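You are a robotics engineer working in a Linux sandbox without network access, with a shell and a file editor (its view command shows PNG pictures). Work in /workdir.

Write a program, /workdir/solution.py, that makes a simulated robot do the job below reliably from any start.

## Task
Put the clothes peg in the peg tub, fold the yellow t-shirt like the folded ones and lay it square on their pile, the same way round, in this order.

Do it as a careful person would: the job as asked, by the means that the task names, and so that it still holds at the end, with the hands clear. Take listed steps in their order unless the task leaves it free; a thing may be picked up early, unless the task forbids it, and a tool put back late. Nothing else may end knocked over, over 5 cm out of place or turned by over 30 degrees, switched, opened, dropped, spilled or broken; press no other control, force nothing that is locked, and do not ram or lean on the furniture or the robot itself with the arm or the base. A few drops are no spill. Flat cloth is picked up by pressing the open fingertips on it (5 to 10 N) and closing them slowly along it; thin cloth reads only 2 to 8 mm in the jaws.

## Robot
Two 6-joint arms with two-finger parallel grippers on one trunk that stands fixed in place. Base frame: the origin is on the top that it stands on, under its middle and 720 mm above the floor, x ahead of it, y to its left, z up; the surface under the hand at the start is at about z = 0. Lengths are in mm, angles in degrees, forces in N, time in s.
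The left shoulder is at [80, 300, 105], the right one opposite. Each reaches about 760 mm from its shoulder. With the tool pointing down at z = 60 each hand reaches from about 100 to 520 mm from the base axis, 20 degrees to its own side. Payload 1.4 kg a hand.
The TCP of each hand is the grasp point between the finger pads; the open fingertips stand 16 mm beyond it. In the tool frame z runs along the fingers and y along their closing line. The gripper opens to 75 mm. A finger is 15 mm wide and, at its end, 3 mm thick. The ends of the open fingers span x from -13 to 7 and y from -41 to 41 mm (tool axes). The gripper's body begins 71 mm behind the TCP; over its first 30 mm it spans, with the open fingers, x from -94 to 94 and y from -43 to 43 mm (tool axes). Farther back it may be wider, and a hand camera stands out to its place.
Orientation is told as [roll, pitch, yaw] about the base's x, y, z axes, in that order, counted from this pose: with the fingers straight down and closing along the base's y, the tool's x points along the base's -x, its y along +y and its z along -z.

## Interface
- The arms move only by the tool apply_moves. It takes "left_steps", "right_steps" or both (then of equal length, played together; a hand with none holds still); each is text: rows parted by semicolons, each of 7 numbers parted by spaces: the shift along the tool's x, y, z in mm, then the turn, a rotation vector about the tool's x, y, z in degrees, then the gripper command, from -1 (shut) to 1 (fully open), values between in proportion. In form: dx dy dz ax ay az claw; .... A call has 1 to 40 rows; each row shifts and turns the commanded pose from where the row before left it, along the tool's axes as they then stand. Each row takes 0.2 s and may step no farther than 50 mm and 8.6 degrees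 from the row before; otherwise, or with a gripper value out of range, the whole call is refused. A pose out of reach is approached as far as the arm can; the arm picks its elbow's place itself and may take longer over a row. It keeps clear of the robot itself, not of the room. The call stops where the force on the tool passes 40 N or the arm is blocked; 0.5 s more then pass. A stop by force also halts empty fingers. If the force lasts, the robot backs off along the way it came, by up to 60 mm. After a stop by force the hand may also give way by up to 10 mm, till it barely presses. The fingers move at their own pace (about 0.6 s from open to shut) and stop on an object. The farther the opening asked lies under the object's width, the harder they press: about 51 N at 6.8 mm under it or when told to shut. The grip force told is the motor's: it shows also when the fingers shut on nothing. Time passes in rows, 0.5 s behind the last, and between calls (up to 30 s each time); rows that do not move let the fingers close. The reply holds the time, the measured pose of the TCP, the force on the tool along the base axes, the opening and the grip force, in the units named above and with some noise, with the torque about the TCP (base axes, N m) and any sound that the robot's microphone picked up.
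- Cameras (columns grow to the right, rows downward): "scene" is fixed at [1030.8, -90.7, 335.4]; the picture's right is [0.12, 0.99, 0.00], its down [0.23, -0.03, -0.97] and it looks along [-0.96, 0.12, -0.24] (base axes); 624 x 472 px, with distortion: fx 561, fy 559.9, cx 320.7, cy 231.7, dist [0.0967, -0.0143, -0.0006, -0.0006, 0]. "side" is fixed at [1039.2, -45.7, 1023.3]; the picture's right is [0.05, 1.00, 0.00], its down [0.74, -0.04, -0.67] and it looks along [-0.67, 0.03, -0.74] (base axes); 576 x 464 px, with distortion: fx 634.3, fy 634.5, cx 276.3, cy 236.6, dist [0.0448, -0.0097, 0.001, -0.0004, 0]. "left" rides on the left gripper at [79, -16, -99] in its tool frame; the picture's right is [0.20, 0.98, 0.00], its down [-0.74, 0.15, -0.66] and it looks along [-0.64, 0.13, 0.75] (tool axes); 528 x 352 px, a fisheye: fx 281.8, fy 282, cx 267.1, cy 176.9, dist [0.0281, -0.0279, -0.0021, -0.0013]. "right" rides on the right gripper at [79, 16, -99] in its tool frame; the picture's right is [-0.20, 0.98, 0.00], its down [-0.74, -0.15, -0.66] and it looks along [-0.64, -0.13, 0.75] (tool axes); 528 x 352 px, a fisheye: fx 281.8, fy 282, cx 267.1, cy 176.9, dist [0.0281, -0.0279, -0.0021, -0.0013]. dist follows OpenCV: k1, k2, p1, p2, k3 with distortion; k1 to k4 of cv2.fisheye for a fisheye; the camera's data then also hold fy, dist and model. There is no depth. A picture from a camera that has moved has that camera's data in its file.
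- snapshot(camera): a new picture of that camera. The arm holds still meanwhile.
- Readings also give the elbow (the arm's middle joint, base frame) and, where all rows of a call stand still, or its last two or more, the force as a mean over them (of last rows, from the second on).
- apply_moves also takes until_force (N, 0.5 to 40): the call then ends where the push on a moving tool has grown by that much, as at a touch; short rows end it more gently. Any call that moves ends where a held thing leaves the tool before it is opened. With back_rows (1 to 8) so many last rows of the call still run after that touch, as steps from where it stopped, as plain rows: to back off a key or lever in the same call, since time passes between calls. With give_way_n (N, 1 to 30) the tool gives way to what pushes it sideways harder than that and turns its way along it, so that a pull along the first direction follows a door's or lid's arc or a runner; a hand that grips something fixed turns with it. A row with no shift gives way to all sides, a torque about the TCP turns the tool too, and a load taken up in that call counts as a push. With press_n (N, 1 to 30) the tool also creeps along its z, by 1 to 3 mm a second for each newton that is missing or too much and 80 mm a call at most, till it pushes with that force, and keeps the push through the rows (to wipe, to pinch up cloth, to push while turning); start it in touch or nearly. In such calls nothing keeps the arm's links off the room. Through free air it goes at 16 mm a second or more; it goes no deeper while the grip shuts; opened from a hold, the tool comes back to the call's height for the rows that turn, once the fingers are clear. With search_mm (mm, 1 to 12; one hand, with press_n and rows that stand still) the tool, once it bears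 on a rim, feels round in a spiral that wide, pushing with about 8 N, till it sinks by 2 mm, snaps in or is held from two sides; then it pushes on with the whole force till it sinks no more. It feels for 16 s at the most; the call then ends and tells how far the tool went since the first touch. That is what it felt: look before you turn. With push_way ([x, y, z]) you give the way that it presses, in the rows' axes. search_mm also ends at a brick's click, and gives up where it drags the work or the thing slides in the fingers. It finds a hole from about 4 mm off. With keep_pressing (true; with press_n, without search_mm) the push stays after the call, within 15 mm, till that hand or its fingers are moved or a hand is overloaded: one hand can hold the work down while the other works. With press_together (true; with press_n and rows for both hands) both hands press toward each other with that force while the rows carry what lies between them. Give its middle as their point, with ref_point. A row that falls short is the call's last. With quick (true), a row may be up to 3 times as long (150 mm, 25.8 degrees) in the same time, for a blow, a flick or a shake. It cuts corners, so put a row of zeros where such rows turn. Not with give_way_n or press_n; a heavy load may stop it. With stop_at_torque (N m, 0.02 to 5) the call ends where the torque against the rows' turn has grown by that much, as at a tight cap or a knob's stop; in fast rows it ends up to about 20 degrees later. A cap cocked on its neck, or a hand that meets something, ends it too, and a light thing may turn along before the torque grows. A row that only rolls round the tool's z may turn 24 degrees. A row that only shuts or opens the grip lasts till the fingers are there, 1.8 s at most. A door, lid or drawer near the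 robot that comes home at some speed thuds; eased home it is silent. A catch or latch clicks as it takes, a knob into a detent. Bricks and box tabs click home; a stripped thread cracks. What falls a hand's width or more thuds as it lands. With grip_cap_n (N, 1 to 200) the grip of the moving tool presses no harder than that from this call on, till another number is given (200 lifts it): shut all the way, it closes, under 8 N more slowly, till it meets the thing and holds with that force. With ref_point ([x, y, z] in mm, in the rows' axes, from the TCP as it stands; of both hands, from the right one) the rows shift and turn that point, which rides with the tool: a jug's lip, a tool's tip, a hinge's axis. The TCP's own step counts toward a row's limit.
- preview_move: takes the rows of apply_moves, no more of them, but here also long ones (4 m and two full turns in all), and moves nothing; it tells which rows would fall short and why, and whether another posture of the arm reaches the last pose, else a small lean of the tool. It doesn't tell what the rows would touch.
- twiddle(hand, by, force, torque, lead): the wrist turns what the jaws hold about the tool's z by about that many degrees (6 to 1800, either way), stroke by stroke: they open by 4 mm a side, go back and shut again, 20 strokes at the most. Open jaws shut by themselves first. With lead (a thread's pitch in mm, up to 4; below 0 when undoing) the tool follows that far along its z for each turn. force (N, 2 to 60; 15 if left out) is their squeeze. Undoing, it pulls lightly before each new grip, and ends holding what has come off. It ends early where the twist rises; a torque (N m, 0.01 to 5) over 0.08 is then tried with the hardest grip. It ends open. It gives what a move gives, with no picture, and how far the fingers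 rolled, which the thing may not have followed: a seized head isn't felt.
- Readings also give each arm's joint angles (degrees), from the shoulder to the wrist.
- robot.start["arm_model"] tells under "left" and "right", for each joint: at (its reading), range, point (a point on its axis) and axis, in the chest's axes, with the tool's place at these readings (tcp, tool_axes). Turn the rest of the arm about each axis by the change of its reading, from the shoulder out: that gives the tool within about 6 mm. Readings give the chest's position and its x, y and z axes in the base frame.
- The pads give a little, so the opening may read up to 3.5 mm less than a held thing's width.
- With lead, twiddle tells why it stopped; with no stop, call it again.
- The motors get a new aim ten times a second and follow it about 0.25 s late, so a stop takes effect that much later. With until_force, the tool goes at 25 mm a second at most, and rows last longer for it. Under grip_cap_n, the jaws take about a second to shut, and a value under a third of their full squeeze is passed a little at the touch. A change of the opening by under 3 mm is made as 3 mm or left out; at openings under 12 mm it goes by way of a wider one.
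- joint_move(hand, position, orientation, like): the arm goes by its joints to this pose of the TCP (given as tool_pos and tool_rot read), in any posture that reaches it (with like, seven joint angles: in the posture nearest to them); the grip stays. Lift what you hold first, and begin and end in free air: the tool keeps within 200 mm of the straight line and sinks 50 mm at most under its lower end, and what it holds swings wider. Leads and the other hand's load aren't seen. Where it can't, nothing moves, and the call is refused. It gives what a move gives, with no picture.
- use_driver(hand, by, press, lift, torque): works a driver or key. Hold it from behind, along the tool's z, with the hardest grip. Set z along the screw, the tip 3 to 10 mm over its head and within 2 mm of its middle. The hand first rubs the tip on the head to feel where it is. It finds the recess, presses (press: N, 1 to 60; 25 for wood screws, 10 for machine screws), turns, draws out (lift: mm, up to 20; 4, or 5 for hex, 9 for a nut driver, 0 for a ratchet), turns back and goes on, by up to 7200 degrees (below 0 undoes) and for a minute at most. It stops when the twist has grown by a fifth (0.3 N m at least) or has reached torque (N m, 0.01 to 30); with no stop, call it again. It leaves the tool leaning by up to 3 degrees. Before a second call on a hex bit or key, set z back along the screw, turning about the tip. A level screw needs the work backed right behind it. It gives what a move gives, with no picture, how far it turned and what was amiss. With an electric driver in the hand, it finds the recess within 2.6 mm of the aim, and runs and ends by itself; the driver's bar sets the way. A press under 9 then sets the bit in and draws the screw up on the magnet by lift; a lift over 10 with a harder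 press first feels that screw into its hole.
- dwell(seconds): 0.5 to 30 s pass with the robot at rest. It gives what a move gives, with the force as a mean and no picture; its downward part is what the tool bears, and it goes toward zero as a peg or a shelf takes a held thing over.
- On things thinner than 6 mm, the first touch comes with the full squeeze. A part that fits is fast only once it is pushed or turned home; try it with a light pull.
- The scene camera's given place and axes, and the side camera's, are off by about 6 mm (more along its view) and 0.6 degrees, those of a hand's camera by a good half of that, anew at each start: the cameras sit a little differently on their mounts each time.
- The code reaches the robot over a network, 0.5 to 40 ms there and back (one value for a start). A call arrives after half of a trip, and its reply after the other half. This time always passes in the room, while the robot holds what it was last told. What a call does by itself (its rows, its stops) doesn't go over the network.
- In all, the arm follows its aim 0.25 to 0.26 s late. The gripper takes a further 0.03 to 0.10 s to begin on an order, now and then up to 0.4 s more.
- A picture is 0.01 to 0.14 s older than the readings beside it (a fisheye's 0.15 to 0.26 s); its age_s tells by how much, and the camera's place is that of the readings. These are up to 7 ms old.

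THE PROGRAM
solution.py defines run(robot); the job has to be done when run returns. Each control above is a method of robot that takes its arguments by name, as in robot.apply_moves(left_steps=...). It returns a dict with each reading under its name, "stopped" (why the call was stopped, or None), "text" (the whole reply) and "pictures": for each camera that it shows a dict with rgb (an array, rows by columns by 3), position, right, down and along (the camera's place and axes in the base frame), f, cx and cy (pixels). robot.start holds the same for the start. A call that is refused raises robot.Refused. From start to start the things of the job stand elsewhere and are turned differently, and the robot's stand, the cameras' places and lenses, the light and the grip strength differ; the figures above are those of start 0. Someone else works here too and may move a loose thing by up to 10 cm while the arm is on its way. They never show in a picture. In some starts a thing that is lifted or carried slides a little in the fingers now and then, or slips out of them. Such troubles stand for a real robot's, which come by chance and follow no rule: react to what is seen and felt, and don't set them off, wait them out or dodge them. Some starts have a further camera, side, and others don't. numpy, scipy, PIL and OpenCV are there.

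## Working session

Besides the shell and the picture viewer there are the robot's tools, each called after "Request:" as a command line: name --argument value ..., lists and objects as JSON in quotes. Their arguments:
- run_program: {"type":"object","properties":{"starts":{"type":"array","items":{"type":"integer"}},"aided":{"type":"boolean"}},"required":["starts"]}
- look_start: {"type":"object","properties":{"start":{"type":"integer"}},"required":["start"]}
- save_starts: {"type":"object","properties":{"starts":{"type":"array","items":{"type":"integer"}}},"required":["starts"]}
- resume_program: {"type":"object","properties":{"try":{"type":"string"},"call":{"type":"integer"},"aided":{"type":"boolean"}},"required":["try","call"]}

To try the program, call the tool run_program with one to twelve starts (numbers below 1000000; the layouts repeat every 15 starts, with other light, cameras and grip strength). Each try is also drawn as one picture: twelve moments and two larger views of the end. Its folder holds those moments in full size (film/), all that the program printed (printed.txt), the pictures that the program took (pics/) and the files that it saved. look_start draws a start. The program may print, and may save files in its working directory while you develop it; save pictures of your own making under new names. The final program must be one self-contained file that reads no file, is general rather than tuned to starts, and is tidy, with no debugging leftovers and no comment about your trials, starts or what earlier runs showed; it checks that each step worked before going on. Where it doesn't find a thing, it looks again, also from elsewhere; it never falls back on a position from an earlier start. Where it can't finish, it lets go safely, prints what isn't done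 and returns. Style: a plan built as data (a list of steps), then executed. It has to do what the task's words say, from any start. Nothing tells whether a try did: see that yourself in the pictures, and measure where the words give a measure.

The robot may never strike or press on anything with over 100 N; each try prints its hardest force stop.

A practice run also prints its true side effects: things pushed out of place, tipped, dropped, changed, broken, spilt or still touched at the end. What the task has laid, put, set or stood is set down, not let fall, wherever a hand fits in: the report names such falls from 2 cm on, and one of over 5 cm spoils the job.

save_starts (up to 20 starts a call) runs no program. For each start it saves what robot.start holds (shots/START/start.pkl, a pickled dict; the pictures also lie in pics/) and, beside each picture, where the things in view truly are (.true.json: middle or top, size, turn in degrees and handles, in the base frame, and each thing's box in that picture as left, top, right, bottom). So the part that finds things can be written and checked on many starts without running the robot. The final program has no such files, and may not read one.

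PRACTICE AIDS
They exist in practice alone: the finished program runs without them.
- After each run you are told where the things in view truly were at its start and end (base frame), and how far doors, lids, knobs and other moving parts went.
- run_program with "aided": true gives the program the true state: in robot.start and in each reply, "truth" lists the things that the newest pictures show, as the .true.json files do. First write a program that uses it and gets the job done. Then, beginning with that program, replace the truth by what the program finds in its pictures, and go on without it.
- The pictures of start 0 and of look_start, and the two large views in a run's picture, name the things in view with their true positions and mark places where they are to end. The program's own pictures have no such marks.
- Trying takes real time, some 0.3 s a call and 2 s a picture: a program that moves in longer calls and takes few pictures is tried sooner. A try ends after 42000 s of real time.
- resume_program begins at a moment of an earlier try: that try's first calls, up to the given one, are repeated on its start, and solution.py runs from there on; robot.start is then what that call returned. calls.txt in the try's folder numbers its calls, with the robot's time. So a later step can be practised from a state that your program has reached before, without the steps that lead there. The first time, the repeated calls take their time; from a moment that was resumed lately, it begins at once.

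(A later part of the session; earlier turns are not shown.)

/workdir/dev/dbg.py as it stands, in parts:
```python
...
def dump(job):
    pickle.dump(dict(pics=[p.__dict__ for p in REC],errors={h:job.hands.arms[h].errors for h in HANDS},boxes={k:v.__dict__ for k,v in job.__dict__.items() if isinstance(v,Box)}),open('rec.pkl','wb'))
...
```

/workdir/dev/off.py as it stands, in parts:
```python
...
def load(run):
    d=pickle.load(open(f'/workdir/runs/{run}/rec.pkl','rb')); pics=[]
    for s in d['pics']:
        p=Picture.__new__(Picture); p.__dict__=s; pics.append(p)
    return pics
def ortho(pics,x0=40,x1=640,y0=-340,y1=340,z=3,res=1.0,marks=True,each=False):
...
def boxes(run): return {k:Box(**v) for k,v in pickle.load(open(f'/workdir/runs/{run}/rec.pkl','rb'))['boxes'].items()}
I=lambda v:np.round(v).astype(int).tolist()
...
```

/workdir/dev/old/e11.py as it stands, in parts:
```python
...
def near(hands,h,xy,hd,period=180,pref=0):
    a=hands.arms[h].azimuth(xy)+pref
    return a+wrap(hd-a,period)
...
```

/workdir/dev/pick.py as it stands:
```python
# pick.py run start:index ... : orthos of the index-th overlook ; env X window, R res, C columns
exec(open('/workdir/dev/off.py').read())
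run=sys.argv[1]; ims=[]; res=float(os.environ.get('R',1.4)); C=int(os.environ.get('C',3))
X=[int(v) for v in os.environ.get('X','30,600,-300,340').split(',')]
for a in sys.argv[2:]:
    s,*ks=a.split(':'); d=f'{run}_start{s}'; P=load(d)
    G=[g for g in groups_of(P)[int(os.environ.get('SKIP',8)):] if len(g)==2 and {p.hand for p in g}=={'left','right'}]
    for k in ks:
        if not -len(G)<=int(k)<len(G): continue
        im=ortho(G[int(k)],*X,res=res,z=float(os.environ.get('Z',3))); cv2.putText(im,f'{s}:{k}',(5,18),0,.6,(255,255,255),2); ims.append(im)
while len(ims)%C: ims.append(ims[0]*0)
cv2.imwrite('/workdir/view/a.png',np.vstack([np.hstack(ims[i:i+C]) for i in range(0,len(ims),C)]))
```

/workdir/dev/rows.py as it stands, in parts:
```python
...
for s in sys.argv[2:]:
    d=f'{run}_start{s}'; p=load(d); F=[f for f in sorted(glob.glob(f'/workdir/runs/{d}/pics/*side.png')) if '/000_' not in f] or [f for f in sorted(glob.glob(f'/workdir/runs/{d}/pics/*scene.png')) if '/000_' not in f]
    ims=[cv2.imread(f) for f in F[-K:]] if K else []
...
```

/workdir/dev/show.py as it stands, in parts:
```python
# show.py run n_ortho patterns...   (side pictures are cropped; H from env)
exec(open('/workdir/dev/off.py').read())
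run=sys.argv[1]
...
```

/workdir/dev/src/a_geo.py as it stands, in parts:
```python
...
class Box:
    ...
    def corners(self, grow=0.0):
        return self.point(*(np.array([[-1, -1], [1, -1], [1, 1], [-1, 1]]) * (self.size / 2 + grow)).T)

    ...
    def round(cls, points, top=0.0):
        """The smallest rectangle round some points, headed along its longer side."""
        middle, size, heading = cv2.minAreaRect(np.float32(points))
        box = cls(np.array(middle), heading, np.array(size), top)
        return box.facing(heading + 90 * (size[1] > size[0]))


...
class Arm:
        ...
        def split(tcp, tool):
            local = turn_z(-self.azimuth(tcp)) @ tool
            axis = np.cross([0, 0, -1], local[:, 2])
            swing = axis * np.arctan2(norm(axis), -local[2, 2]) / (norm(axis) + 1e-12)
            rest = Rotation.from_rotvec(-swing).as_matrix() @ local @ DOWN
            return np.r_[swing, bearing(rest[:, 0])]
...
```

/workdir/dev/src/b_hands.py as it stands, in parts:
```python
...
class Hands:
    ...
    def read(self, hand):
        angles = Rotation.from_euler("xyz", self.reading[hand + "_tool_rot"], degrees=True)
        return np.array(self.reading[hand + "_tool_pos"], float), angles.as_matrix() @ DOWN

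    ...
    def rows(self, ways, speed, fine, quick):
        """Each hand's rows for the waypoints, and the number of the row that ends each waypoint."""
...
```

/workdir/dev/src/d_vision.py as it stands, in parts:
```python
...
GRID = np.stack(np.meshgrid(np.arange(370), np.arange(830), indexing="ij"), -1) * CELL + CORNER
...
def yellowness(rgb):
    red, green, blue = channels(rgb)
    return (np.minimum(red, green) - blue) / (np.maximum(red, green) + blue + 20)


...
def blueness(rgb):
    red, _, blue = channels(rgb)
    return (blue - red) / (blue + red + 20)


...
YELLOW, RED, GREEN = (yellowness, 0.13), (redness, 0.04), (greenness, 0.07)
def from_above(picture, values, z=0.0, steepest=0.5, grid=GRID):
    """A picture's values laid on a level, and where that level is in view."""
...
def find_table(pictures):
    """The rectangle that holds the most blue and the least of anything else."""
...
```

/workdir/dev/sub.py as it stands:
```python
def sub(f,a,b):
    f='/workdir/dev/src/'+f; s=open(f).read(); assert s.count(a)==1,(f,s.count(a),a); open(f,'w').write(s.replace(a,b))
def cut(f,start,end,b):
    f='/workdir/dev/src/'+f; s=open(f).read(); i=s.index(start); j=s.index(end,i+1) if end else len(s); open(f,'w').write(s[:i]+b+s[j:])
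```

View /workdir/view/a.png

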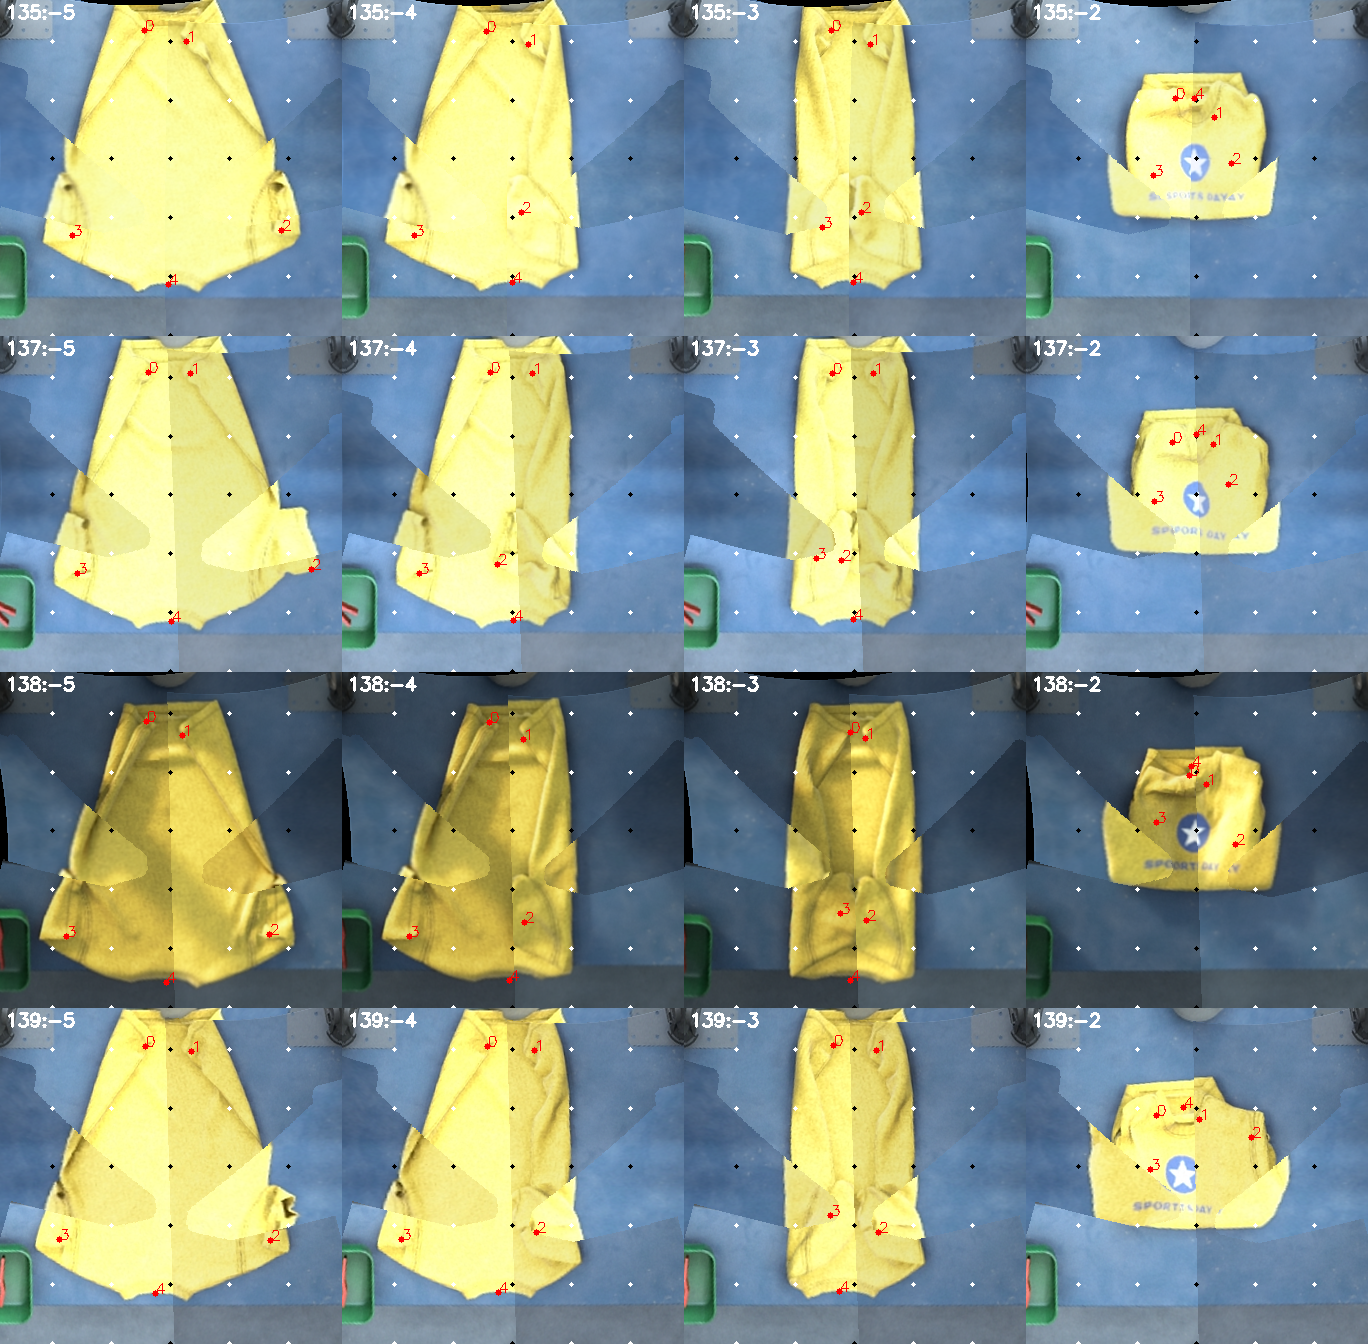

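View /workdir/runs/048_start140/film.png

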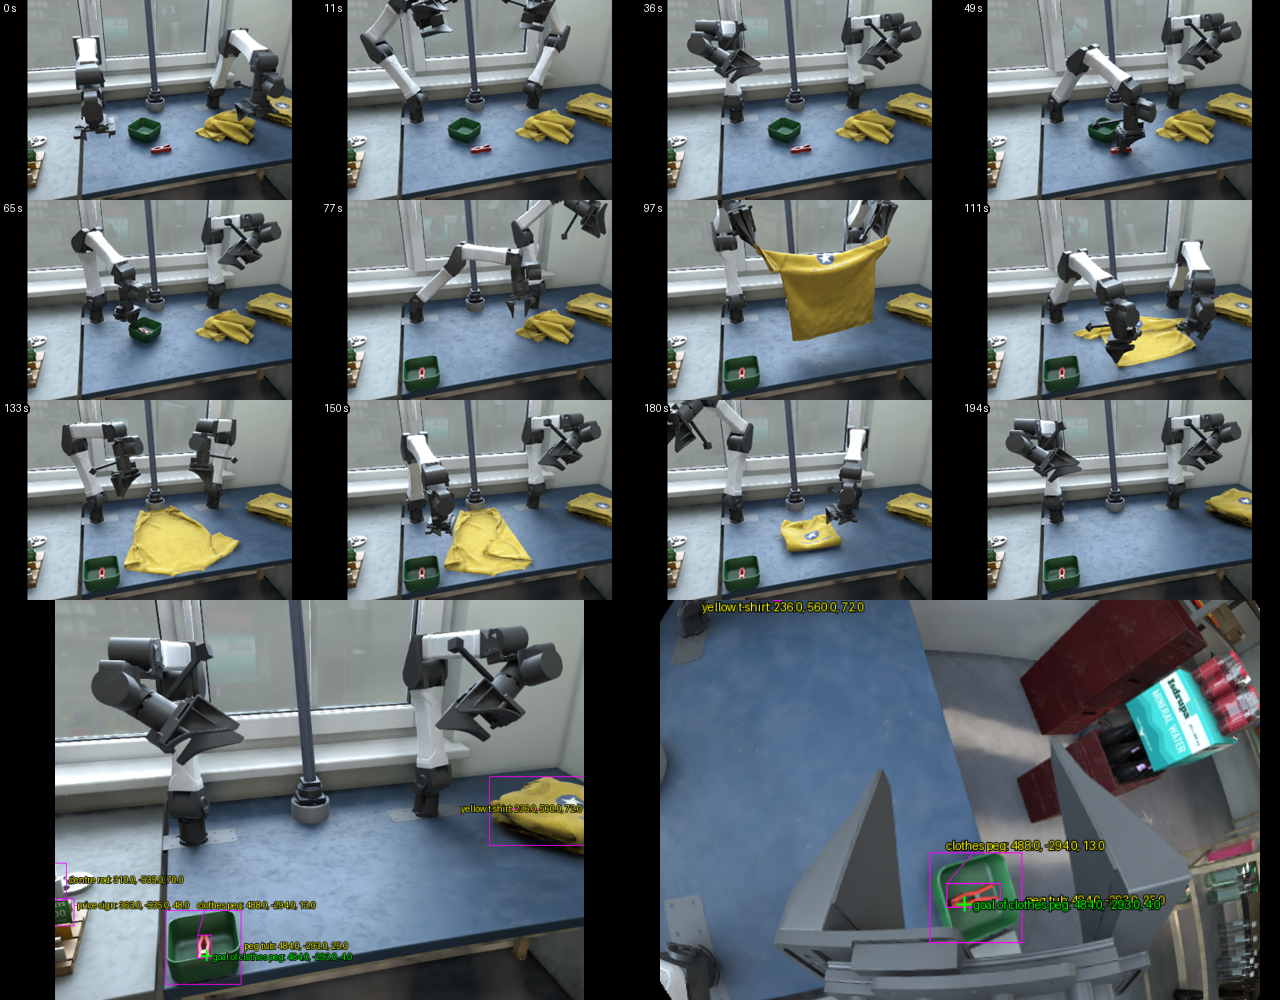

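```bash
cd /workdir; cat > dev/raw.py <<'E'
# raw.py run start:idx:idx ... : raw hand pictures (negative idx OK); env C columns, S scale
exec(open('/workdir/dev/off.py').read())
run=sys.argv[1]; ims=[]; C=int(os.environ.get('C',3)); S=float(os.environ.get('S',0.85))
for a in sys.argv[2:]:
    s,*ks=a.split(':'); P=load(f'{run}_start{s}')
    for k in ks:
        im=cv2.resize(P[int(k)].rgb[...,::-1],None,fx=S,fy=S,interpolation=cv2.INTER_AREA).copy(); cv2.putText(im,f'{s}:{k}',(5,18),0,.6,(255,255,255),2); ims.append(im)
while len(ims)%C: ims.append(ims[0]*0)
cv2.imwrite('/workdir/view/a.png',np.vstack([np.hstack(ims[i:i+C]) for i in range(0,len(ims),C)]))
E
python3 dev/raw.py 048 138:-6:-4:-3 140:-6:-4:-3 141:-6:-4:-3 144:-6:-4:-3; python3 - <<'E'
exec(open('/workdir/dev/off.py').read())
for s in 135,137,138,139,140,141,144,147:
    t=load(f'048_start{s}')[-5].truth['yellow t-shirt']; print(s,{k:v for k,v in t.items() if k not in('box','name')})
print(load('048_start140')[-3].truth)
E
```

```text
135 {'centre': [289.0, -3.0, 16.0], 'corners': [[154.0, 77.0, 7.0], [157.0, -90.0, 7.0], [390.0, -111.0, 16.0], [392.0, 104.0, 15.0]], 'top_z': 44.0, 'own_corners': [[198.0, -36.0, 5.0], [229.0, 31.0, 7.0], [308.0, 59.0, 11.0], [328.0, -73.0, 14.0]], 'lies_open': 0.3, 'neck': [198.0, -3.0, 9.0]}
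137 {'centre': [290.0, -3.0, 16.0], 'corners': [[153.0, 64.0, 3.0], [159.0, -94.0, 6.0], [386.0, -121.0, 20.0], [388.0, 109.0, 21.0]], 'top_z': 47.0, 'own_corners': [[211.0, -41.0, 11.0], [215.0, 29.0, 8.0], [282.0, 55.0, 11.0], [312.0, -71.0, 17.0]], 'lies_open': 0.31, 'neck': [197.0, -1.0, 13.0]}
138 {'centre': [289.0, -2.0, 16.0], 'corners': [[193.0, 115.0, 21.0], [159.0, -83.0, 7.0], [385.0, -118.0, 21.0], [392.0, 104.0, 19.0]], 'top_z': 49.0, 'own_corners': [[206.0, -12.0, 6.0], [221.0, 17.0, 8.0], [323.0, 66.0, 20.0], [285.0, -68.0, 10.0]], 'lies_open': 0.29, 'neck': [191.0, -9.0, 15.0]}
139 {'centre': [289.0, -22.0, 15.0], 'corners': [[213.0, 123.0, 25.0], [161.0, -123.0, 15.0], [383.0, -134.0, 29.0], [395.0, 94.0, 15.0]], 'top_z': 55.0, 'own_corners': [[213.0, -69.0, 13.0], [219.0, 5.0, 13.0], [250.0, 94.0, 1.0], [304.0, -78.0, 5.0]], 'lies_open': 0.34, 'neck': [199.0, -23.0, 6.0]}
140 {'centre': [289.0, -8.0, 17.0], 'corners': [[148.0, 60.0, 4.0], [156.0, -97.0, 8.0], [388.0, -113.0, 18.0], [390.0, 103.0, 19.0]], 'top_z': 50.0, 'own_corners': [[198.0, -36.0, 8.0], [185.0, 64.0, 21.0], [330.0, 62.0, 20.0], [328.0, -57.0, 13.0]], 'lies_open': 0.3, 'neck': [175.0, 5.0, 8.0]}
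141 {'centre': [290.0, 0.0, 15.0], 'corners': [[148.0, 85.0, 6.0], [155.0, -100.0, 12.0], [386.0, -119.0, 22.0], [386.0, 111.0, 27.0]], 'top_z': 53.0, 'own_corners': [[184.0, -35.0, 8.0], [193.0, 39.0, 11.0], [348.0, 110.0, 12.0], [327.0, -112.0, 18.0]], 'lies_open': 0.32, 'neck': [203.0, 3.0, 14.0]}
144 {'centre': [292.0, -7.0, 16.0], 'corners': [[156.0, -105.0, 4.0], [387.0, -114.0, 18.0], [390.0, 110.0, 18.0], [199.0, 104.0, 19.0]], 'top_z': 44.0, 'own_corners': [[207.0, -54.0, 14.0], [222.0, 3.0, 8.0], [339.0, 88.0, 14.0], [309.0, -43.0, 5.0]], 'lies_open': 0.31, 'neck': [185.0, 2.0, 15.0]}
147 {'centre': [289.0, -9.0, 15.0], 'corners': [[203.0, 110.0, 37.0], [150.0, -101.0, 4.0], [386.0, -119.0, 13.0], [390.0, 106.0, 19.0]], 'top_z': 44.0, 'own_corners': [[203.0, -48.0, 12.0], [193.0, 28.0, 11.0], [309.0, 70.0, 20.0], [342.0, -49.0, 5.0]], 'lies_open': 0.31, 'neck': [205.0, -4.0, 12.0]}
{'clothes peg': {'name': 'clothes peg', 'centre': [488.0, -294.0, 13.0], 'size': [82.0, 27.0, 17.0], 'yaw': 177.0, 'tilt': 0, 'foot_top_z': [4.0, 21.0]}, 'tub': {'name': 'tub', 'top': [484.0, -293.0, 4.0], 'size': [101.0, 101.0], 'yaw': -90.0}, 'yellow t-shirt': {'name': 'yellow t-shirt', 'centre': [236.0, 560.0, 72.0], 'corners': [[94.0, 619.0, 80.0], [167.0, 417.0, 58.0], [368.0, 520.0, 52.0], [267.0, 705.0, 76.0]], 'top_z': 99.0, 'own_corners': [[174.0, 480.0, 80.0], [126.0, 569.0, 68.0], [232.0, 644.0, 78.0], [293.0, 530.0, 76.0]], 'lies_open': 0.29, 'neck': [136.0, 526.0, 64.0]}, 'price sign': {'name': 'price sign', 'centre': [363.0, -535.0, 48.0], 'size': [50.0, 3.0, 62.0], 'yaw': 90.0, 'tilt': 0, 'foot_top_z': [17.0, 79.0]}, 'coin plate': {'name': 'coin plate', 'centre': [415.0, -535.0, 38.0], 'size': [65.0, 17.0, 42.0], 'yaw': 90.0, 'tilt': 1, 'foot_top_z': [17.0, 59.0]}, 'parts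 block': {'name': 'parts block', 'centre': [383.0, -535.0, 24.0], 'size': [80.0, 190.0, 27.0], 'yaw': 90.0, 'tilt': 0, 'foot_top_z': [10.0, 37.0]}, 'centre rod': {'name': 'centre rod', 'centre': [310.0, -535.0, 70.0], 'size': [16.0, 14.0, 105.0], 'yaw': 90.0, 'tilt': 0, 'foot_top_z': [17.0, 122.0]}, 'chute plate': {'name': 'chute plate', 'centre': [475.0, -535.0, 35.0], 'size': [65.0, 26.0, 38.0], 'yaw': 90.0, 'tilt': 3, 'foot_top_z': [16.0, 55.0]}, 'peg tub': {'name': 'peg tub', 'centre': [484.0, -293.0, 25.0], 'size': [115.0, 115.0, 50.0], 'yaw': -90.0, 'tilt': 0, 'foot_top_z': [0.0, 50.0]}, 'dosing wheel': {'name': 'dosing wheel', 'centre': [213.0, -535.0, 21.0], 'size': [72.0, 72.0, 22.0], 'yaw': 90.0, 'tilt': 0, 'foot_top_z': [10.0, 32.0]}, 'folded yellow t-shirt1': {'name': 'folded yellow t-shirt', 'centre': [211.0, 564.0, 31.0], 'size': [215.0, 244.0, 21.0], 'yaw': 121.0, 'tilt': 0, 'foot_top_z': [19.0, 43.0]}, 'folded yellow t-shirt2': {'name': 'folded yellow t-shirt', 'centre': [205.0, 586.0, 52.0], 'size': [215.0, 244.0, 21.0], 'yaw': 123.0, 'tilt': 0, 'foot_top_z': [41.0, 62.0]}, 'folded yellow t-shirt0': {'name': 'folded yellow t-shirt', 'centre': [213.0, 572.0, 10.0], 'size': [215.0, 244.0, 21.0], 'yaw': 118.0, 'tilt': 0, 'foot_top_z': [-2.0, 22.0]}, 'coin box': {'name': 'coin box', 'centre': [392.0, -661.0, 51.0], 'size': [65.0, 33.0, 81.0], 'yaw': 105.0, 'tilt': 0, 'foot_top_z': [10.0, 91.0]}, 'domed lid': {'name': 'domed lid', 'centre': [248.0, -665.0, 24.0], 'size': [88.0, 88.0, 27.0], 'yaw': 90.0, 'tilt': 0, 'foot_top_z': [10.0, 37.0]}, 'window handle': {'name': 'window handle', 'centre': [-179.0, -256.0, 507.0], 'handles': [[-171.0, -256.0, 468.0]], 'moves': 'turns', 'axis': [1.0, 0.0, 0.0], 'pivot': [-213.0, -256.0, 548.0], 'now': 0.0, 'shut_open': [0.0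, 90.0]}}
```

View /workdir/view/a.png

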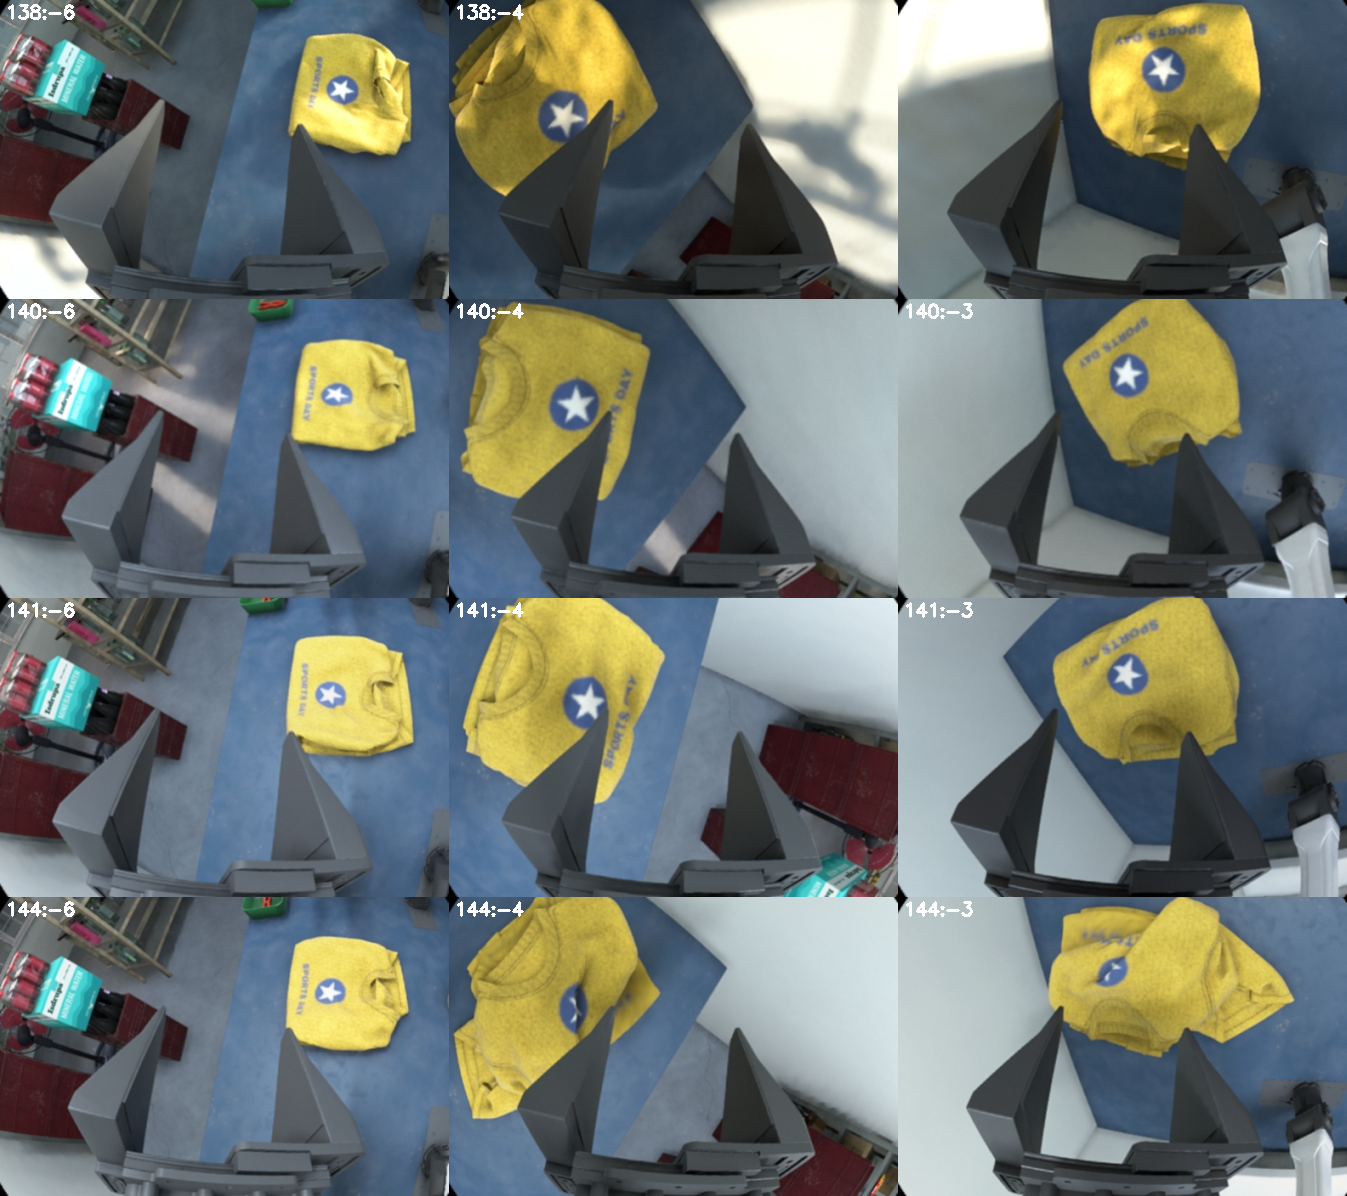

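```bash
cd /workdir; for s in 135 137 138 139 140 141 142 144 147; do echo "-- $s"; sed -n '/== lay_on_pile/,/== look/p' runs/048_start$s/log.txt | grep "nip\|lay_on_pile |" | tail -4 | sed 's/^\[[^]]*\] //' | cut -c1-90 | tr '\n' ';'; echo; done; echo; cut -c1-200 runs/048_start145/log.txt | tail -32; python3 - <<'E'
exec(open('/workdir/dev/off.py').read())
for r in '048_start145','045_start130':
    b=boxes(r); print({k:(I(v.middle),round(v.heading,1),I(v.size)) for k,v in b.items()}, I(b['table'].corners()))
E
sed -n '/^def find_table/,/^def [a-z_]*(/p' dev/src/d_vision.py
```

```text
-- 135
nip |l [280,103,22]e[0,-1,-1] h-1 t14 lv-14 F[2,1,-2] op56.2;nip |l [280,82,7]e[1,4,8] h-1 t15 lv-15 F[-1,5,11] op6.1;lay_on_pile |l [214,652,85]e[4,-8,-1] h7 t11 lv-7 F[-4,-11,-5] op5.8;lay_on_pile |l [202,710,150]e[-2,6,-2] h7 t15 lv8 F[-4,-10,-6] op19.8;
-- 137
nip |l [233,113,24]e[0,1,2] h-2 t14 lv-14 F[0,1,2] op55.9;nip |l [232,90,5]e[0,5,6] h-2 t13 lv-13 F[0,3,14] op6.4;lay_on_pile |l [231,618,89]e[4,-9,0] h-22 t8 lv-8 F[-5,-9,-6] op3.5;lay_on_pile |l [242,681,152]e[-2,12,-3] h-23 t9 lv9 F[6,10,6] op19.6;
-- 138
nip |l [254,104,22]e[0,2,-1] h-1 t14 lv-14 F[1,0,2] op56.0;nip |l [255,78,3]e[2,2,4] h-1 t14 lv-14 F[2,3,13] op5.1;lay_on_pile |l [186,606,88]e[3,-6,1] h-7 t9 lv-8 F[-2,-8,-2] op4.9;lay_on_pile |l [187,664,150]e[-2,7,-3] h-8 t10 lv8 F[0,0,-1] op19.9;
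-- 139
nip |l [259,114,22]e[0,-1,-1] h-1 t14 lv-14 F[-1,1,2] op55.8;nip |l [256,98,1]e[-2,10,2] h-1 t12 lv-12 F[0,3,10] op5.9;lay_on_pile |l [279,727,87]e[0,-7,1] h-29 t7 lv7 F[-4,-10,-4] op5.8;lay_on_pile |l [304,780,152]e[3,6,0] h-31 t23 lv23 F[-7,-10,-6] op19.7;
-- 140
nip |l [302,94,22]e[1,-1,0] h-1 t14 lv-14 F[2,0,3] op55.4;nip |l [302,71,5]e[1,2,6] h-1 t14 lv-14 F[-1,3,12] op6.6;lay_on_pile |l [196,646,86]e[3,-5,1] h27 t16 lv-13 F[1,-2,0] op6.3;lay_on_pile |l [169,695,148]e[-2,5,-3] h27 t18 lv-0 F[0,-3,-4] op20.1;
-- 141
nip |l [273,110,22]e[1,0,0] h1 t14 lv-14 F[0,-1,0] op55.6;nip |l [271,88,2]e[-2,5,3] h1 t14 lv-14 F[-2,5,12] op7.8;lay_on_pile |l [336,601,88]e[2,-9,2] h-12 t11 lv-6 F[8,8,4] op7.6;lay_on_pile |l [343,662,148]e[1,8,-4] h-12 t17 lv10 F[7,8,5] op19.4;
-- 142
nip |l [292,42,21]e[0,1,-1] h2 t14 lv-14 F[-1,2,2] op56.0;nip |l [294,22,1]e[1,7,2] h3 t13 lv-13 F[-2,4,8] op8.6;lay_on_pile |l [298,429,87]e[-2,-5,2] h-23 t17 lv-16 F[-1,-2,0] op5.5;lay_on_pile |l [322,482,147]e[4,6,-4] h-26 t11 lv-0 F[0,0,-2] op19.5;
-- 144
nip |l [263,99,23]e[0,-1,0] h-1 t14 lv-14 F[2,1,3] op56.0;nip |l [261,77,4]e[-2,3,5] h-0 t14 lv-14 F[-1,6,13] op8.3;lay_on_pile |l [318,716,87]e[2,-9,0] h-18 t10 lv8 F[-7,-13,-5] op4.5;lay_on_pile |l [331,775,152]e[2,7,-1] h-18 t28 lv26 F[6,10,6] op20.5;
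-- 147
nip |l [284,112,23]e[-1,1,1] h-1 t14 lv-14 F[3,-3,1] op56.0;nip |l [284,92,3]e[-2,7,4] h-1 t14 lv-14 F[-2,4,11] op8.4;lay_on_pile |l [187,630,86]e[3,-7,-1] h17 t14 lv-12 F[-2,-6,-3] op4.8;lay_on_pile |l [168,685,152]e[-1,6,-1] h18 t15 lv3 F[3,10,6] op19.6;

[47 146s 56+1.1] put_peg_in_tub |r [225,-201,10]e[-1,2,2] h34 t0 lv-0 F[1,-1,2] op23.6
[48 149s 58+1.9] put_peg_in_tub |r [227,-200,107]e[1,3,-3] h34 t0 lv0 F[0,1,-1] op74.5
[49 150s 60+1.8] view |r [224,-239,136] h-83 t21 lv6 F[2,1,1] op74.5 T [[264,251,6],[249,200,2],[199,247,1],[250,75,7],[185,170,2]]
== make_room
[52 155s 61+1.3] hover |r [204,-215,126]e[26,17,1] h-56 t0 lv0 F[0,0,-1] op35.5
[54 157s 62+1.0] carry_tub |r [187,-225,78]e[9,7,3] h-56 t16 lv-16 F[-3,-1,-1] op35.5
[55 159s 63+1.1] carry_tub |r [177,-233,32]e[-1,-1,4] h-56 t30 lv-30 F[-1,-1,5] op35.3
[56 161s 65+1.7] carry_tub |r [177,-233,31] h-56 t30 lv-30 F[0,0,5] op16.3
[57 166s 69+3.8] carry_tub |r [516,-308,40]e[-2,0,-2] h-88 t0 lv-0 F[-13,2,-4] op2.5
[58 167s 70+0.7] carry_tub |r [518,-309,28]e[0,-1,1] h-88 t0 lv0 F[10,-1,2] op2.5
[59 169s 72+2.1] carry_tub heard: thud |r [518,-309,127]e[-1,-1,-3] h-88 t12 lv12 F[0,0,0] op75.0
[60 170s 73+1.1] view |r [547,-336,142] h-126 t23 lv6 F[-10,2,-5] op75.0 T [[264,251,6],[249,200,2],[199,247,1],[250,75,7],[185,170,2]]
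[62 172s 74+1.6] view |r [270,-234,321] h-123 t41 lv24 F[0,-2,4] op75.0 T [[264,251,6],[249,200,2],[199,247,1],[250,75,7],[185,170,2]]
[64 174s 76+1.3] view |r [253,-418,317] h-170 t42 lv21 F[2,2,1] op75.0 T [[264,251,6],[249,200,2],[199,247,1],[250,75,7],[185,170,2]]
[66 177s 77+1.8] view |r [290,-32,318] h-83 t34 lv22 F[-3,-4,-7] op75.0 T [[264,251,6],[249,200,2],[199,247,1],[250,75,7],[185,170,2]]
FAILED Traceback (most recent call last):
  File "solution.py", line 1662, in play
    say('==',f.__name__); f(job); save_state(job,f.__name__)
                          ~^^^^^
  File "solution.py", line 1243, in make_room
    carry_tub(job, corner)
    ~~~~~~~~~^^^^^^^^^^^^^
  File "solution.py", line 1233, in carry_tub
    check_peg(job, goal)
    ~~~~~~~~~^^^^^^^^^^^
  File "solution.py", line 1205, in check_peg
    job.tub = spot(job, TUB, tub)
              ~~~~^^^^^^^^^^^^^^^
  File "solution.py", line 1155, in spot
    raise Trouble(f"the {kind.name} isn't to be seen")
<run_path>.Trouble: the peg tub isn't to be seen

{'table': ([254, 223], np.float64(2.0), [724, 1205]), 'pile': ([182, 628], -3.5, [225, 207]), 'tub_home': ([224, -202], 33.7, [114, 114]), 'tub': ([224, -202], 33.7, [114, 114])} [[-86, -392], [637, -366], [595, 838], [-128, 813]]
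{'table': ([173, 236], np.float64(-0.5), [542, 1194]), 'pile': ([188, 629], -3.2, [227, 207]), 'tub_home': ([226, -202], 33.7, [113, 113]), 'tub': ([374, -301], 90.0, [114, 112])} [[-103, -359], [439, -364], [450, 830], [-93, 835]]
def find_table(pictures):
    """The rectangle that holds the most blue and the least of anything else."""
    votes = np.zeros(GRID.shape[:2])
    for picture in pictures:
        values, seen = from_above(picture, np.dstack([blueness(picture.rgb), yellowness(picture.rgb)]))
        seen &= values[..., 1] < YELLOW[1]
        near = seen & (np.abs(GRID - [280, 0]).max(-1) < 300) & (values[..., 0] > 0.14)
        if near.sum() > 1000:
            votes += seen * np.sign(values[..., 0] - 0.62 * np.median(values[near, 0]))
    points, votes = GRID[GRID[..., 0] > 150], np.sign(votes)[GRID[..., 0] > 150]

    def reach(values, weights):
        order = np.argsort(values)
        order = order[values[order] > 0]
        total = np.cumsum(weights[order])
        return values[order][total.argmax()]

    def fit(heading):
        x, y = (points @ unit(heading), points @ unit(heading + 90))
        front = reach(x, votes * (np.abs(y) < 350))
        left, right = (reach(sign * y, votes * (x < front)) for sign in (1, -1))
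        box = Box(np.zeros(2), heading, np.array([front + 100, left + right]))
        box.middle = box.point((front - 100) / 2, (left - right) / 2)
        return votes[box.outside(points) < 0].sum(), box

    return max((fit(heading) for heading in np.r_[-6:6.1:0.5]), key=lambda found: found[0])[1]


def find_peg(pictures, table, z=PEG_HEIGHT / 2):
```

```bash
cd /workdir; sed -n 1,75p dev/src/d_vision.py; python3 - <<'E'
exec(open('/workdir/dev/off.py').read())
P=load('048_start145')[:16]
ims=[ortho([p],0,800,-600,900,z=0,res=4.5,marks=False) for p in P]
cv2.imwrite('/workdir/view/a.png',np.vstack([np.hstack(ims[i:i+4]) for i in range(0,16,4)]))
E
```

```text
# ---------------------------------------------------------------- seeing the table

CELL = 2.0
CORNER = np.array([-80.0, -760.0])
GRID = np.stack(np.meshgrid(np.arange(370), np.arange(830), indexing="ij"), -1) * CELL + CORNER
PEG_HEIGHT, TUB_HEIGHT = 17.0, 50.0


def to_cells(xy):
    return (np.asarray(xy) - CORNER) / CELL


def sample(grid_values, xy):
    cells = np.moveaxis(to_cells(xy), -1, 0)
    return ndimage.map_coordinates(np.float32(grid_values), cells.reshape(2, -1), order=1, mode="nearest").reshape(cells.shape[1:])


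def channels(rgb):
    return np.moveaxis(cv2.GaussianBlur(np.float32(rgb), (0, 0), 0.7), -1, 0)


def yellowness(rgb):
    red, green, blue = channels(rgb)
    return (np.minimum(red, green) - blue) / (np.maximum(red, green) + blue + 20)


def redness(rgb):
    red, green, blue = channels(rgb)
    return (red - green - np.maximum(green - blue, 0)) / (red + green + 20)


def greenness(rgb):
    red, green, blue = channels(rgb)
    return (green - np.maximum(red, blue)) / (green + np.maximum(red, blue) + 20)


def blueness(rgb):
    red, _, blue = channels(rgb)
    return (blue - red) / (blue + red + 20)


def table_coloured(rgb):
    return (blueness(rgb) > 0.14) & (greenness(rgb) < 0.02)


YELLOW, RED, GREEN = (yellowness, 0.13), (redness, 0.04), (greenness, 0.07)


def from_above(picture, values, z=0.0, steepest=0.5, grid=GRID):
    """A picture's values laid on a level, and where that level is in view."""
    points = np.dstack([grid, np.broadcast_to(z, grid.shape[:2])])
    pixels = np.float32(picture.project(points))
    seen = cv2.remap(np.float32(picture.free), pixels, None, cv2.INTER_LINEAR) > 0.99
    seen &= picture.position[2] - z > steepest * np.linalg.norm(points - picture.position, axis=-1)
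    return cv2.remap(np.float32(values), pixels, None, cv2.INTER_LINEAR), seen


def filled(corners):
    cells = np.int32(np.round(8 * to_cells(corners)[:, ::-1]))
    return cv2.fillPoly(np.zeros(GRID.shape[:2], np.uint8), [cells], 1, shift=3) > 0


def hidden_by(box, eye):
    """The part of the table that a box covers, as seen from a place."""
    foot = box.corners(8)
    corners = np.r_[foot, eye[:2] + (foot - eye[:2]) * eye[2] / max(eye[2] - box.top, 20)]
    return filled(cv2.convexHull(np.float32(corners))[:, 0])


def coloured(pictures, colour, z, beside=None):
    """Where a colour lies on a level: some picture shows it and none the bare table. Also where the table is bare."""
    measure, limit = colour
    shown, bare = np.zeros((2, *GRID.shape[:2]), bool)
```

View /workdir/view/a.png

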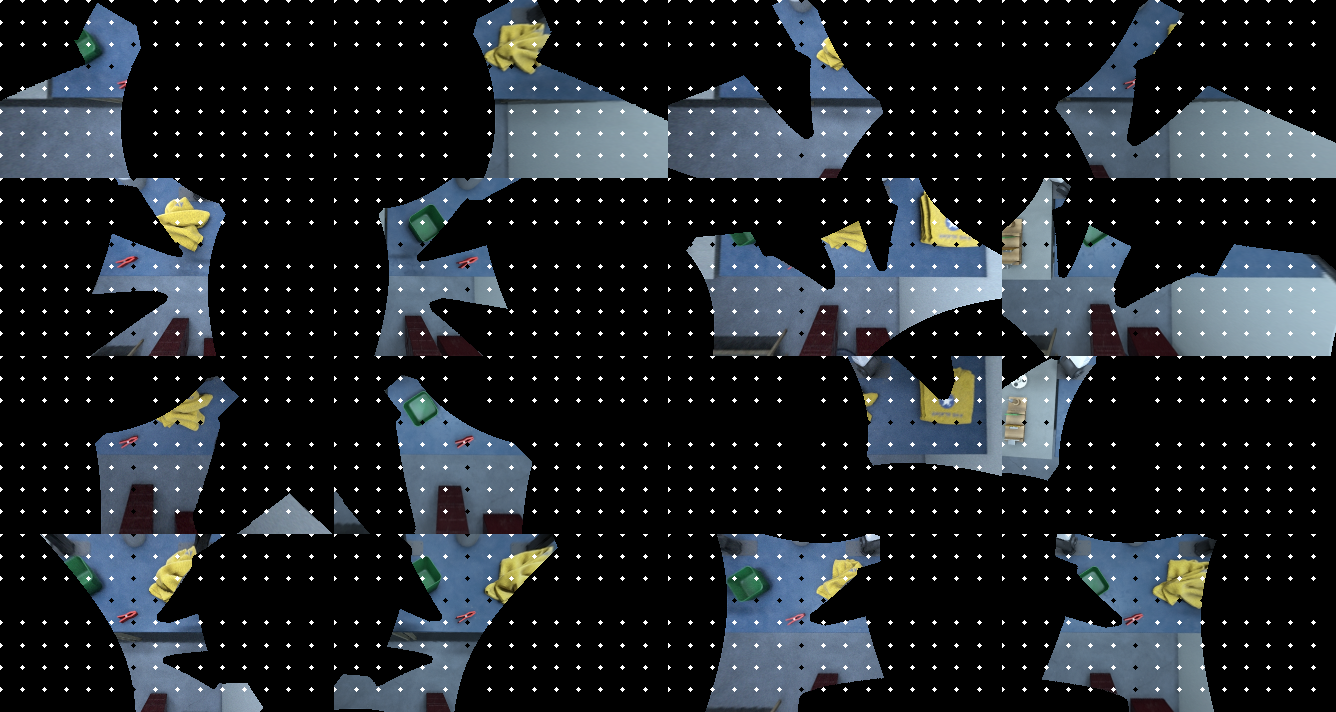

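```bash
cd /workdir; cat > /tmp/t.py <<'E'
exec(open('/workdir/dev/off.py').read())
import re
runs=sorted(glob.glob('/workdir/runs/0[234]*_start*/rec.pkl')); seen_s={}
for r in runs: seen_s[int(re.search(r'start(\d+)',r)[1])]=r.split('/')[-2]
FR=lambda l:490 if l in(1,7,14) else 440 if l==10 else 540
out={}
for s,r in sorted(seen_s.items()):
    try: P=load(r)
    except Exception: continue
    if len(P)<18 or P[0].call>6 or not hasattr(P[0],'free'): 
        continue
    P=P[:16]; f=FR(s%15); rows=[]
    for p in P:
        v,seen=from_above(p,np.dstack([blueness(p.rgb),yellowness(p.rgb)]),grid=GRID[::2,::2]); G=GRID[::2,::2]; seen&=v[...,1]<YELLOW[1]
        a=seen&(G[...,0]>150)&(G[...,0]<f-20)&(abs(G[...,1])<330); b=seen&(G[...,0]>f+25)&(abs(G[...,1])<330)
        if a.sum()>300 and b.sum()>300: rows.append([*np.percentile(v[a,0],[15,50]),*np.percentile(v[b,0],[50,85])])
    if rows: out[s]=r; print(s,np.round(np.median(rows,0),2).tolist(),end='; ')
pickle.dump(out,open('/workdir/dev/survey_runs.pkl','wb')); print(len(out))
E
python3 /tmp/t.py
```

```text
45 [0.25, 0.28, 0.16, 0.16]; 46 [0.16, 0.2, 0.08, 0.08]; 47 [0.23, 0.26, 0.13, 0.14]; 48 [0.2, 0.23, 0.13, 0.14]; 50 [0.15, 0.19, 0.08, 0.09]; 51 [0.24, 0.27, 0.14, 0.15]; 52 [0.21, 0.23, 0.09, 0.09]; 54 [0.19, 0.22, 0.09, 0.1]; 55 [0.21, 0.25, 0.13, 0.14]; 58 [0.16, 0.22, 0.07, 0.09]; 59 [0.21, 0.25, 0.11, 0.12]; 60 [0.17, 0.2, 0.08, 0.09]; 61 [0.15, 0.19, 0.07, 0.09]; 62 [0.2, 0.23, 0.09, 0.11]; 64 [0.15, 0.19, 0.08, 0.1]; 66 [0.19, 0.22, 0.09, 0.1]; 67 [0.15, 0.18, 0.05, 0.06]; 69 [0.17, 0.2, 0.06, 0.08]; 70 [0.18, 0.22, 0.11, 0.12]; 72 [0.21, 0.25, 0.11, 0.12]; 74 [0.18, 0.23, 0.09, 0.1]; 75 [0.16, 0.21, 0.07, 0.09]; 76 [0.18, 0.22, 0.08, 0.11]; 77 [0.16, 0.19, 0.06, 0.07]; 81 [0.25, 0.28, 0.14, 0.15]; 82 [0.22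, 0.26, 0.1, 0.12]; 85 [0.19, 0.23, 0.1, 0.1]; 87 [0.2, 0.24, 0.09, 0.12]; 89 [0.16, 0.2, 0.06, 0.07]; 90 [0.17, 0.21, 0.03, 0.06]; 91 [0.15, 0.19, 0.06, 0.07]; 92 [0.19, 0.23, 0.09, 0.1]; 95 [0.2, 0.25, 0.12, 0.13]; 97 [0.21, 0.23, 0.09, 0.1]; 100 [0.17, 0.21, 0.1, 0.11]; 105 [0.2, 0.22, 0.1, 0.1]; 106 [0.15, 0.19, 0.07, 0.07]; 108 [0.22, 0.25, 0.11, 0.11]; 109 [0.19, 0.23, 0.11, 0.12]; 110 [0.17, 0.22, 0.09, 0.11]; 111 [0.23, 0.25, 0.13, 0.13]; 115 [0.14, 0.19, 0.05, 0.08]; 118 [0.18, 0.22, 0.1, 0.11]; 120 [0.17, 0.19, 0.08, 0.09]; 121 [0.21, 0.24, 0.12, 0.14]; 122 [0.18, 0.21, 0.09, 0.09]; 123 [0.23, 0.27, 0.14, 0.15]; 124 [0.23, 0.25, 0.15, 0.16]; 125 [0.24, 0.27, 0.14, 0.14]; 126 [0.22, 0.24, 0.11, 0.12]; 128 [0.2, 0.23, 0.1, 0.11]; 129 [0.16, 0.19, 0.06, 0.06]; 130 [0.19, 0.24, 0.1, 0.13]; 132 [0.22, 0.27, 0.13, 0.14]; 133 [0.2, 0.23, 0.09, 0.1]; 135 [0.22, 0.25, 0.12, 0.13]; 136 [0.17, 0.21, 0.09, 0.1]; 137 [0.24, 0.27, 0.13, 0.15]; 138 [0.19, 0.22, 0.1, 0.11]; 139 [0.19, 0.23, 0.1, 0.11]; 140 [0.22, 0.26, 0.08, 0.11]; 141 [0.22, 0.25, 0.12, 0.13]; 142 [0.17, 0.2, 0.07, 0.08]; 144 [0.2, 0.24, 0.1, 0.12]; 145 [0.23, 0.27, 0.16, 0.16]; 147 [0.23, 0.27, 0.13, 0.14]; 149 [0.13, 0.2, 0.07, 0.09]; 67
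```

```bash
cd /workdir; cat > /tmp/e.py <<'E'
exec(open('/workdir/dev/sub.py').read())
sub('d_vision.py','''        near = seen & (np.abs(GRID - [280, 0]).max(-1) < 300) & (values[..., 0] > 0.14)
        if near.sum() > 1000:
            votes += seen * np.sign(values[..., 0] - 0.62 * np.median(values[near, 0]))
    points, votes = GRID[GRID[..., 0] > 150], np.sign(votes)[GRID[..., 0] > 150]
''','''        near = seen & (np.abs(GRID - [260, 0]) < [140, 330]).all(-1) & (values[..., 0] > 0.1)
        if near.sum() > 1000:
            votes += seen * np.clip((values[..., 0] - np.median(values[near, 0])) / 0.03 + 2.1, -1, 1)
    points, votes = GRID[GRID[..., 0] > 150], np.clip(votes, -1, 1)[GRID[..., 0] > 150]
''')
E
python3 /tmp/e.py; cat > dev/t_table.py <<'E'
exec(open('/workdir/dev/off.py').read())
from multiprocessing import Pool
R=pickle.load(open('/workdir/dev/survey_runs.pkl','rb'))
def one(s):
    t=find_table(load(R[s])[:16]); c=t.corners(); return s%15,s,round(np.interp(0,*c[1:3].T[::-1])),round(t.heading,1),round(c[1][1]),round(c[2][1])
with Pool(2) as p: out=sorted(p.map(one,list(R)))
for l in range(15): print(l,' '.join(f'{s}:{f}/{h}/{r}/{le}' for k,s,f,h,r,le in out if k==l))
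E
time python3 dev/t_table.py
```

```text
0 45:541/0.5/-356/825 60:540/0.0/-360/832 75:538/0.5/-356/809 90:538/0.5/-355/831 105:540/0.0/-362/830 120:538/0.5/-360/828 135:538/0.0/-362/826
1 46:486/0.0/-410/790 61:490/0.0/-406/784 76:490/0.0/-412/778 91:492/0.0/-412/780 106:490/0.0/-412/780 121:492/0.0/-414/776 136:488/0.0/-410/780
2 47:539/0.5/-354/829 62:539/0.5/-354/832 77:537/0.5/-352/820 92:541/0.5/-352/825 122:540/0.0/-358/828 137:536/0.0/-356/830
3 48:540/0.0/-358/826 108:544/0.0/-360/834 123:542/0.0/-362/834 138:538/0.5/-357/759
4 64:541/0.5/-354/821 109:539/0.5/-360/826 124:539/0.5/-358/838 139:537/0.5/-355/833
5 50:540/0.0/-360/832 95:539/0.5/-360/827 110:540/0.5/-360/835 125:535/0.5/-354/811 140:538/0.5/-356/826
6 51:540/0.0/-364/816 66:536/0.0/-362/826 81:539/-0.5/-365/822 111:538/-0.5/-363/828 126:538/-0.5/-366/828 141:540/-0.5/-365/824
7 52:487/0.5/-615/585 67:490/0.0/-608/586 82:489/0.5/-608/588 97:491/0.5/-607/580 142:493/0.5/-607/584
8 128:543/0.5/-362/835
9 54:541/-0.5/-363/830 69:542/-0.5/-361/824 129:540/-0.5/-363/829 144:540/0.0/-360/830
10 55:440/-0.5/-363/833 70:440/0.0/-360/826 85:442/-0.5/-365/833 100:442/-0.5/-365/831 115:438/-0.5/-362/831 130:440/-0.5/-362/827 145:442/0.0/-366/828
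11 
12 72:544/1.0/-356/827 87:537/0.5/-352/828 132:539/0.5/-354/823 147:541/0.5/-354/838
13 58:538/0.0/-358/834 118:538/0.0/-362/820 133:539/-0.5/-368/824
14 59:492/0.5/-610/583 74:489/0.5/-602/582 89:492/0.5/-620/595 149:491/0.5/-604/586
real	1m40.556s
user	3m7.346s
sys	0m7.851s
```

```bash
cd /workdir; X=20,600,-300,290 R=1.75 C=4 python3 dev/pick.py 048 141:-5:-3 147:-5:-3 136:1:2:3:4 142:2:3:-5:-3 149:1:2:3:4
```

```text
(no output)
```

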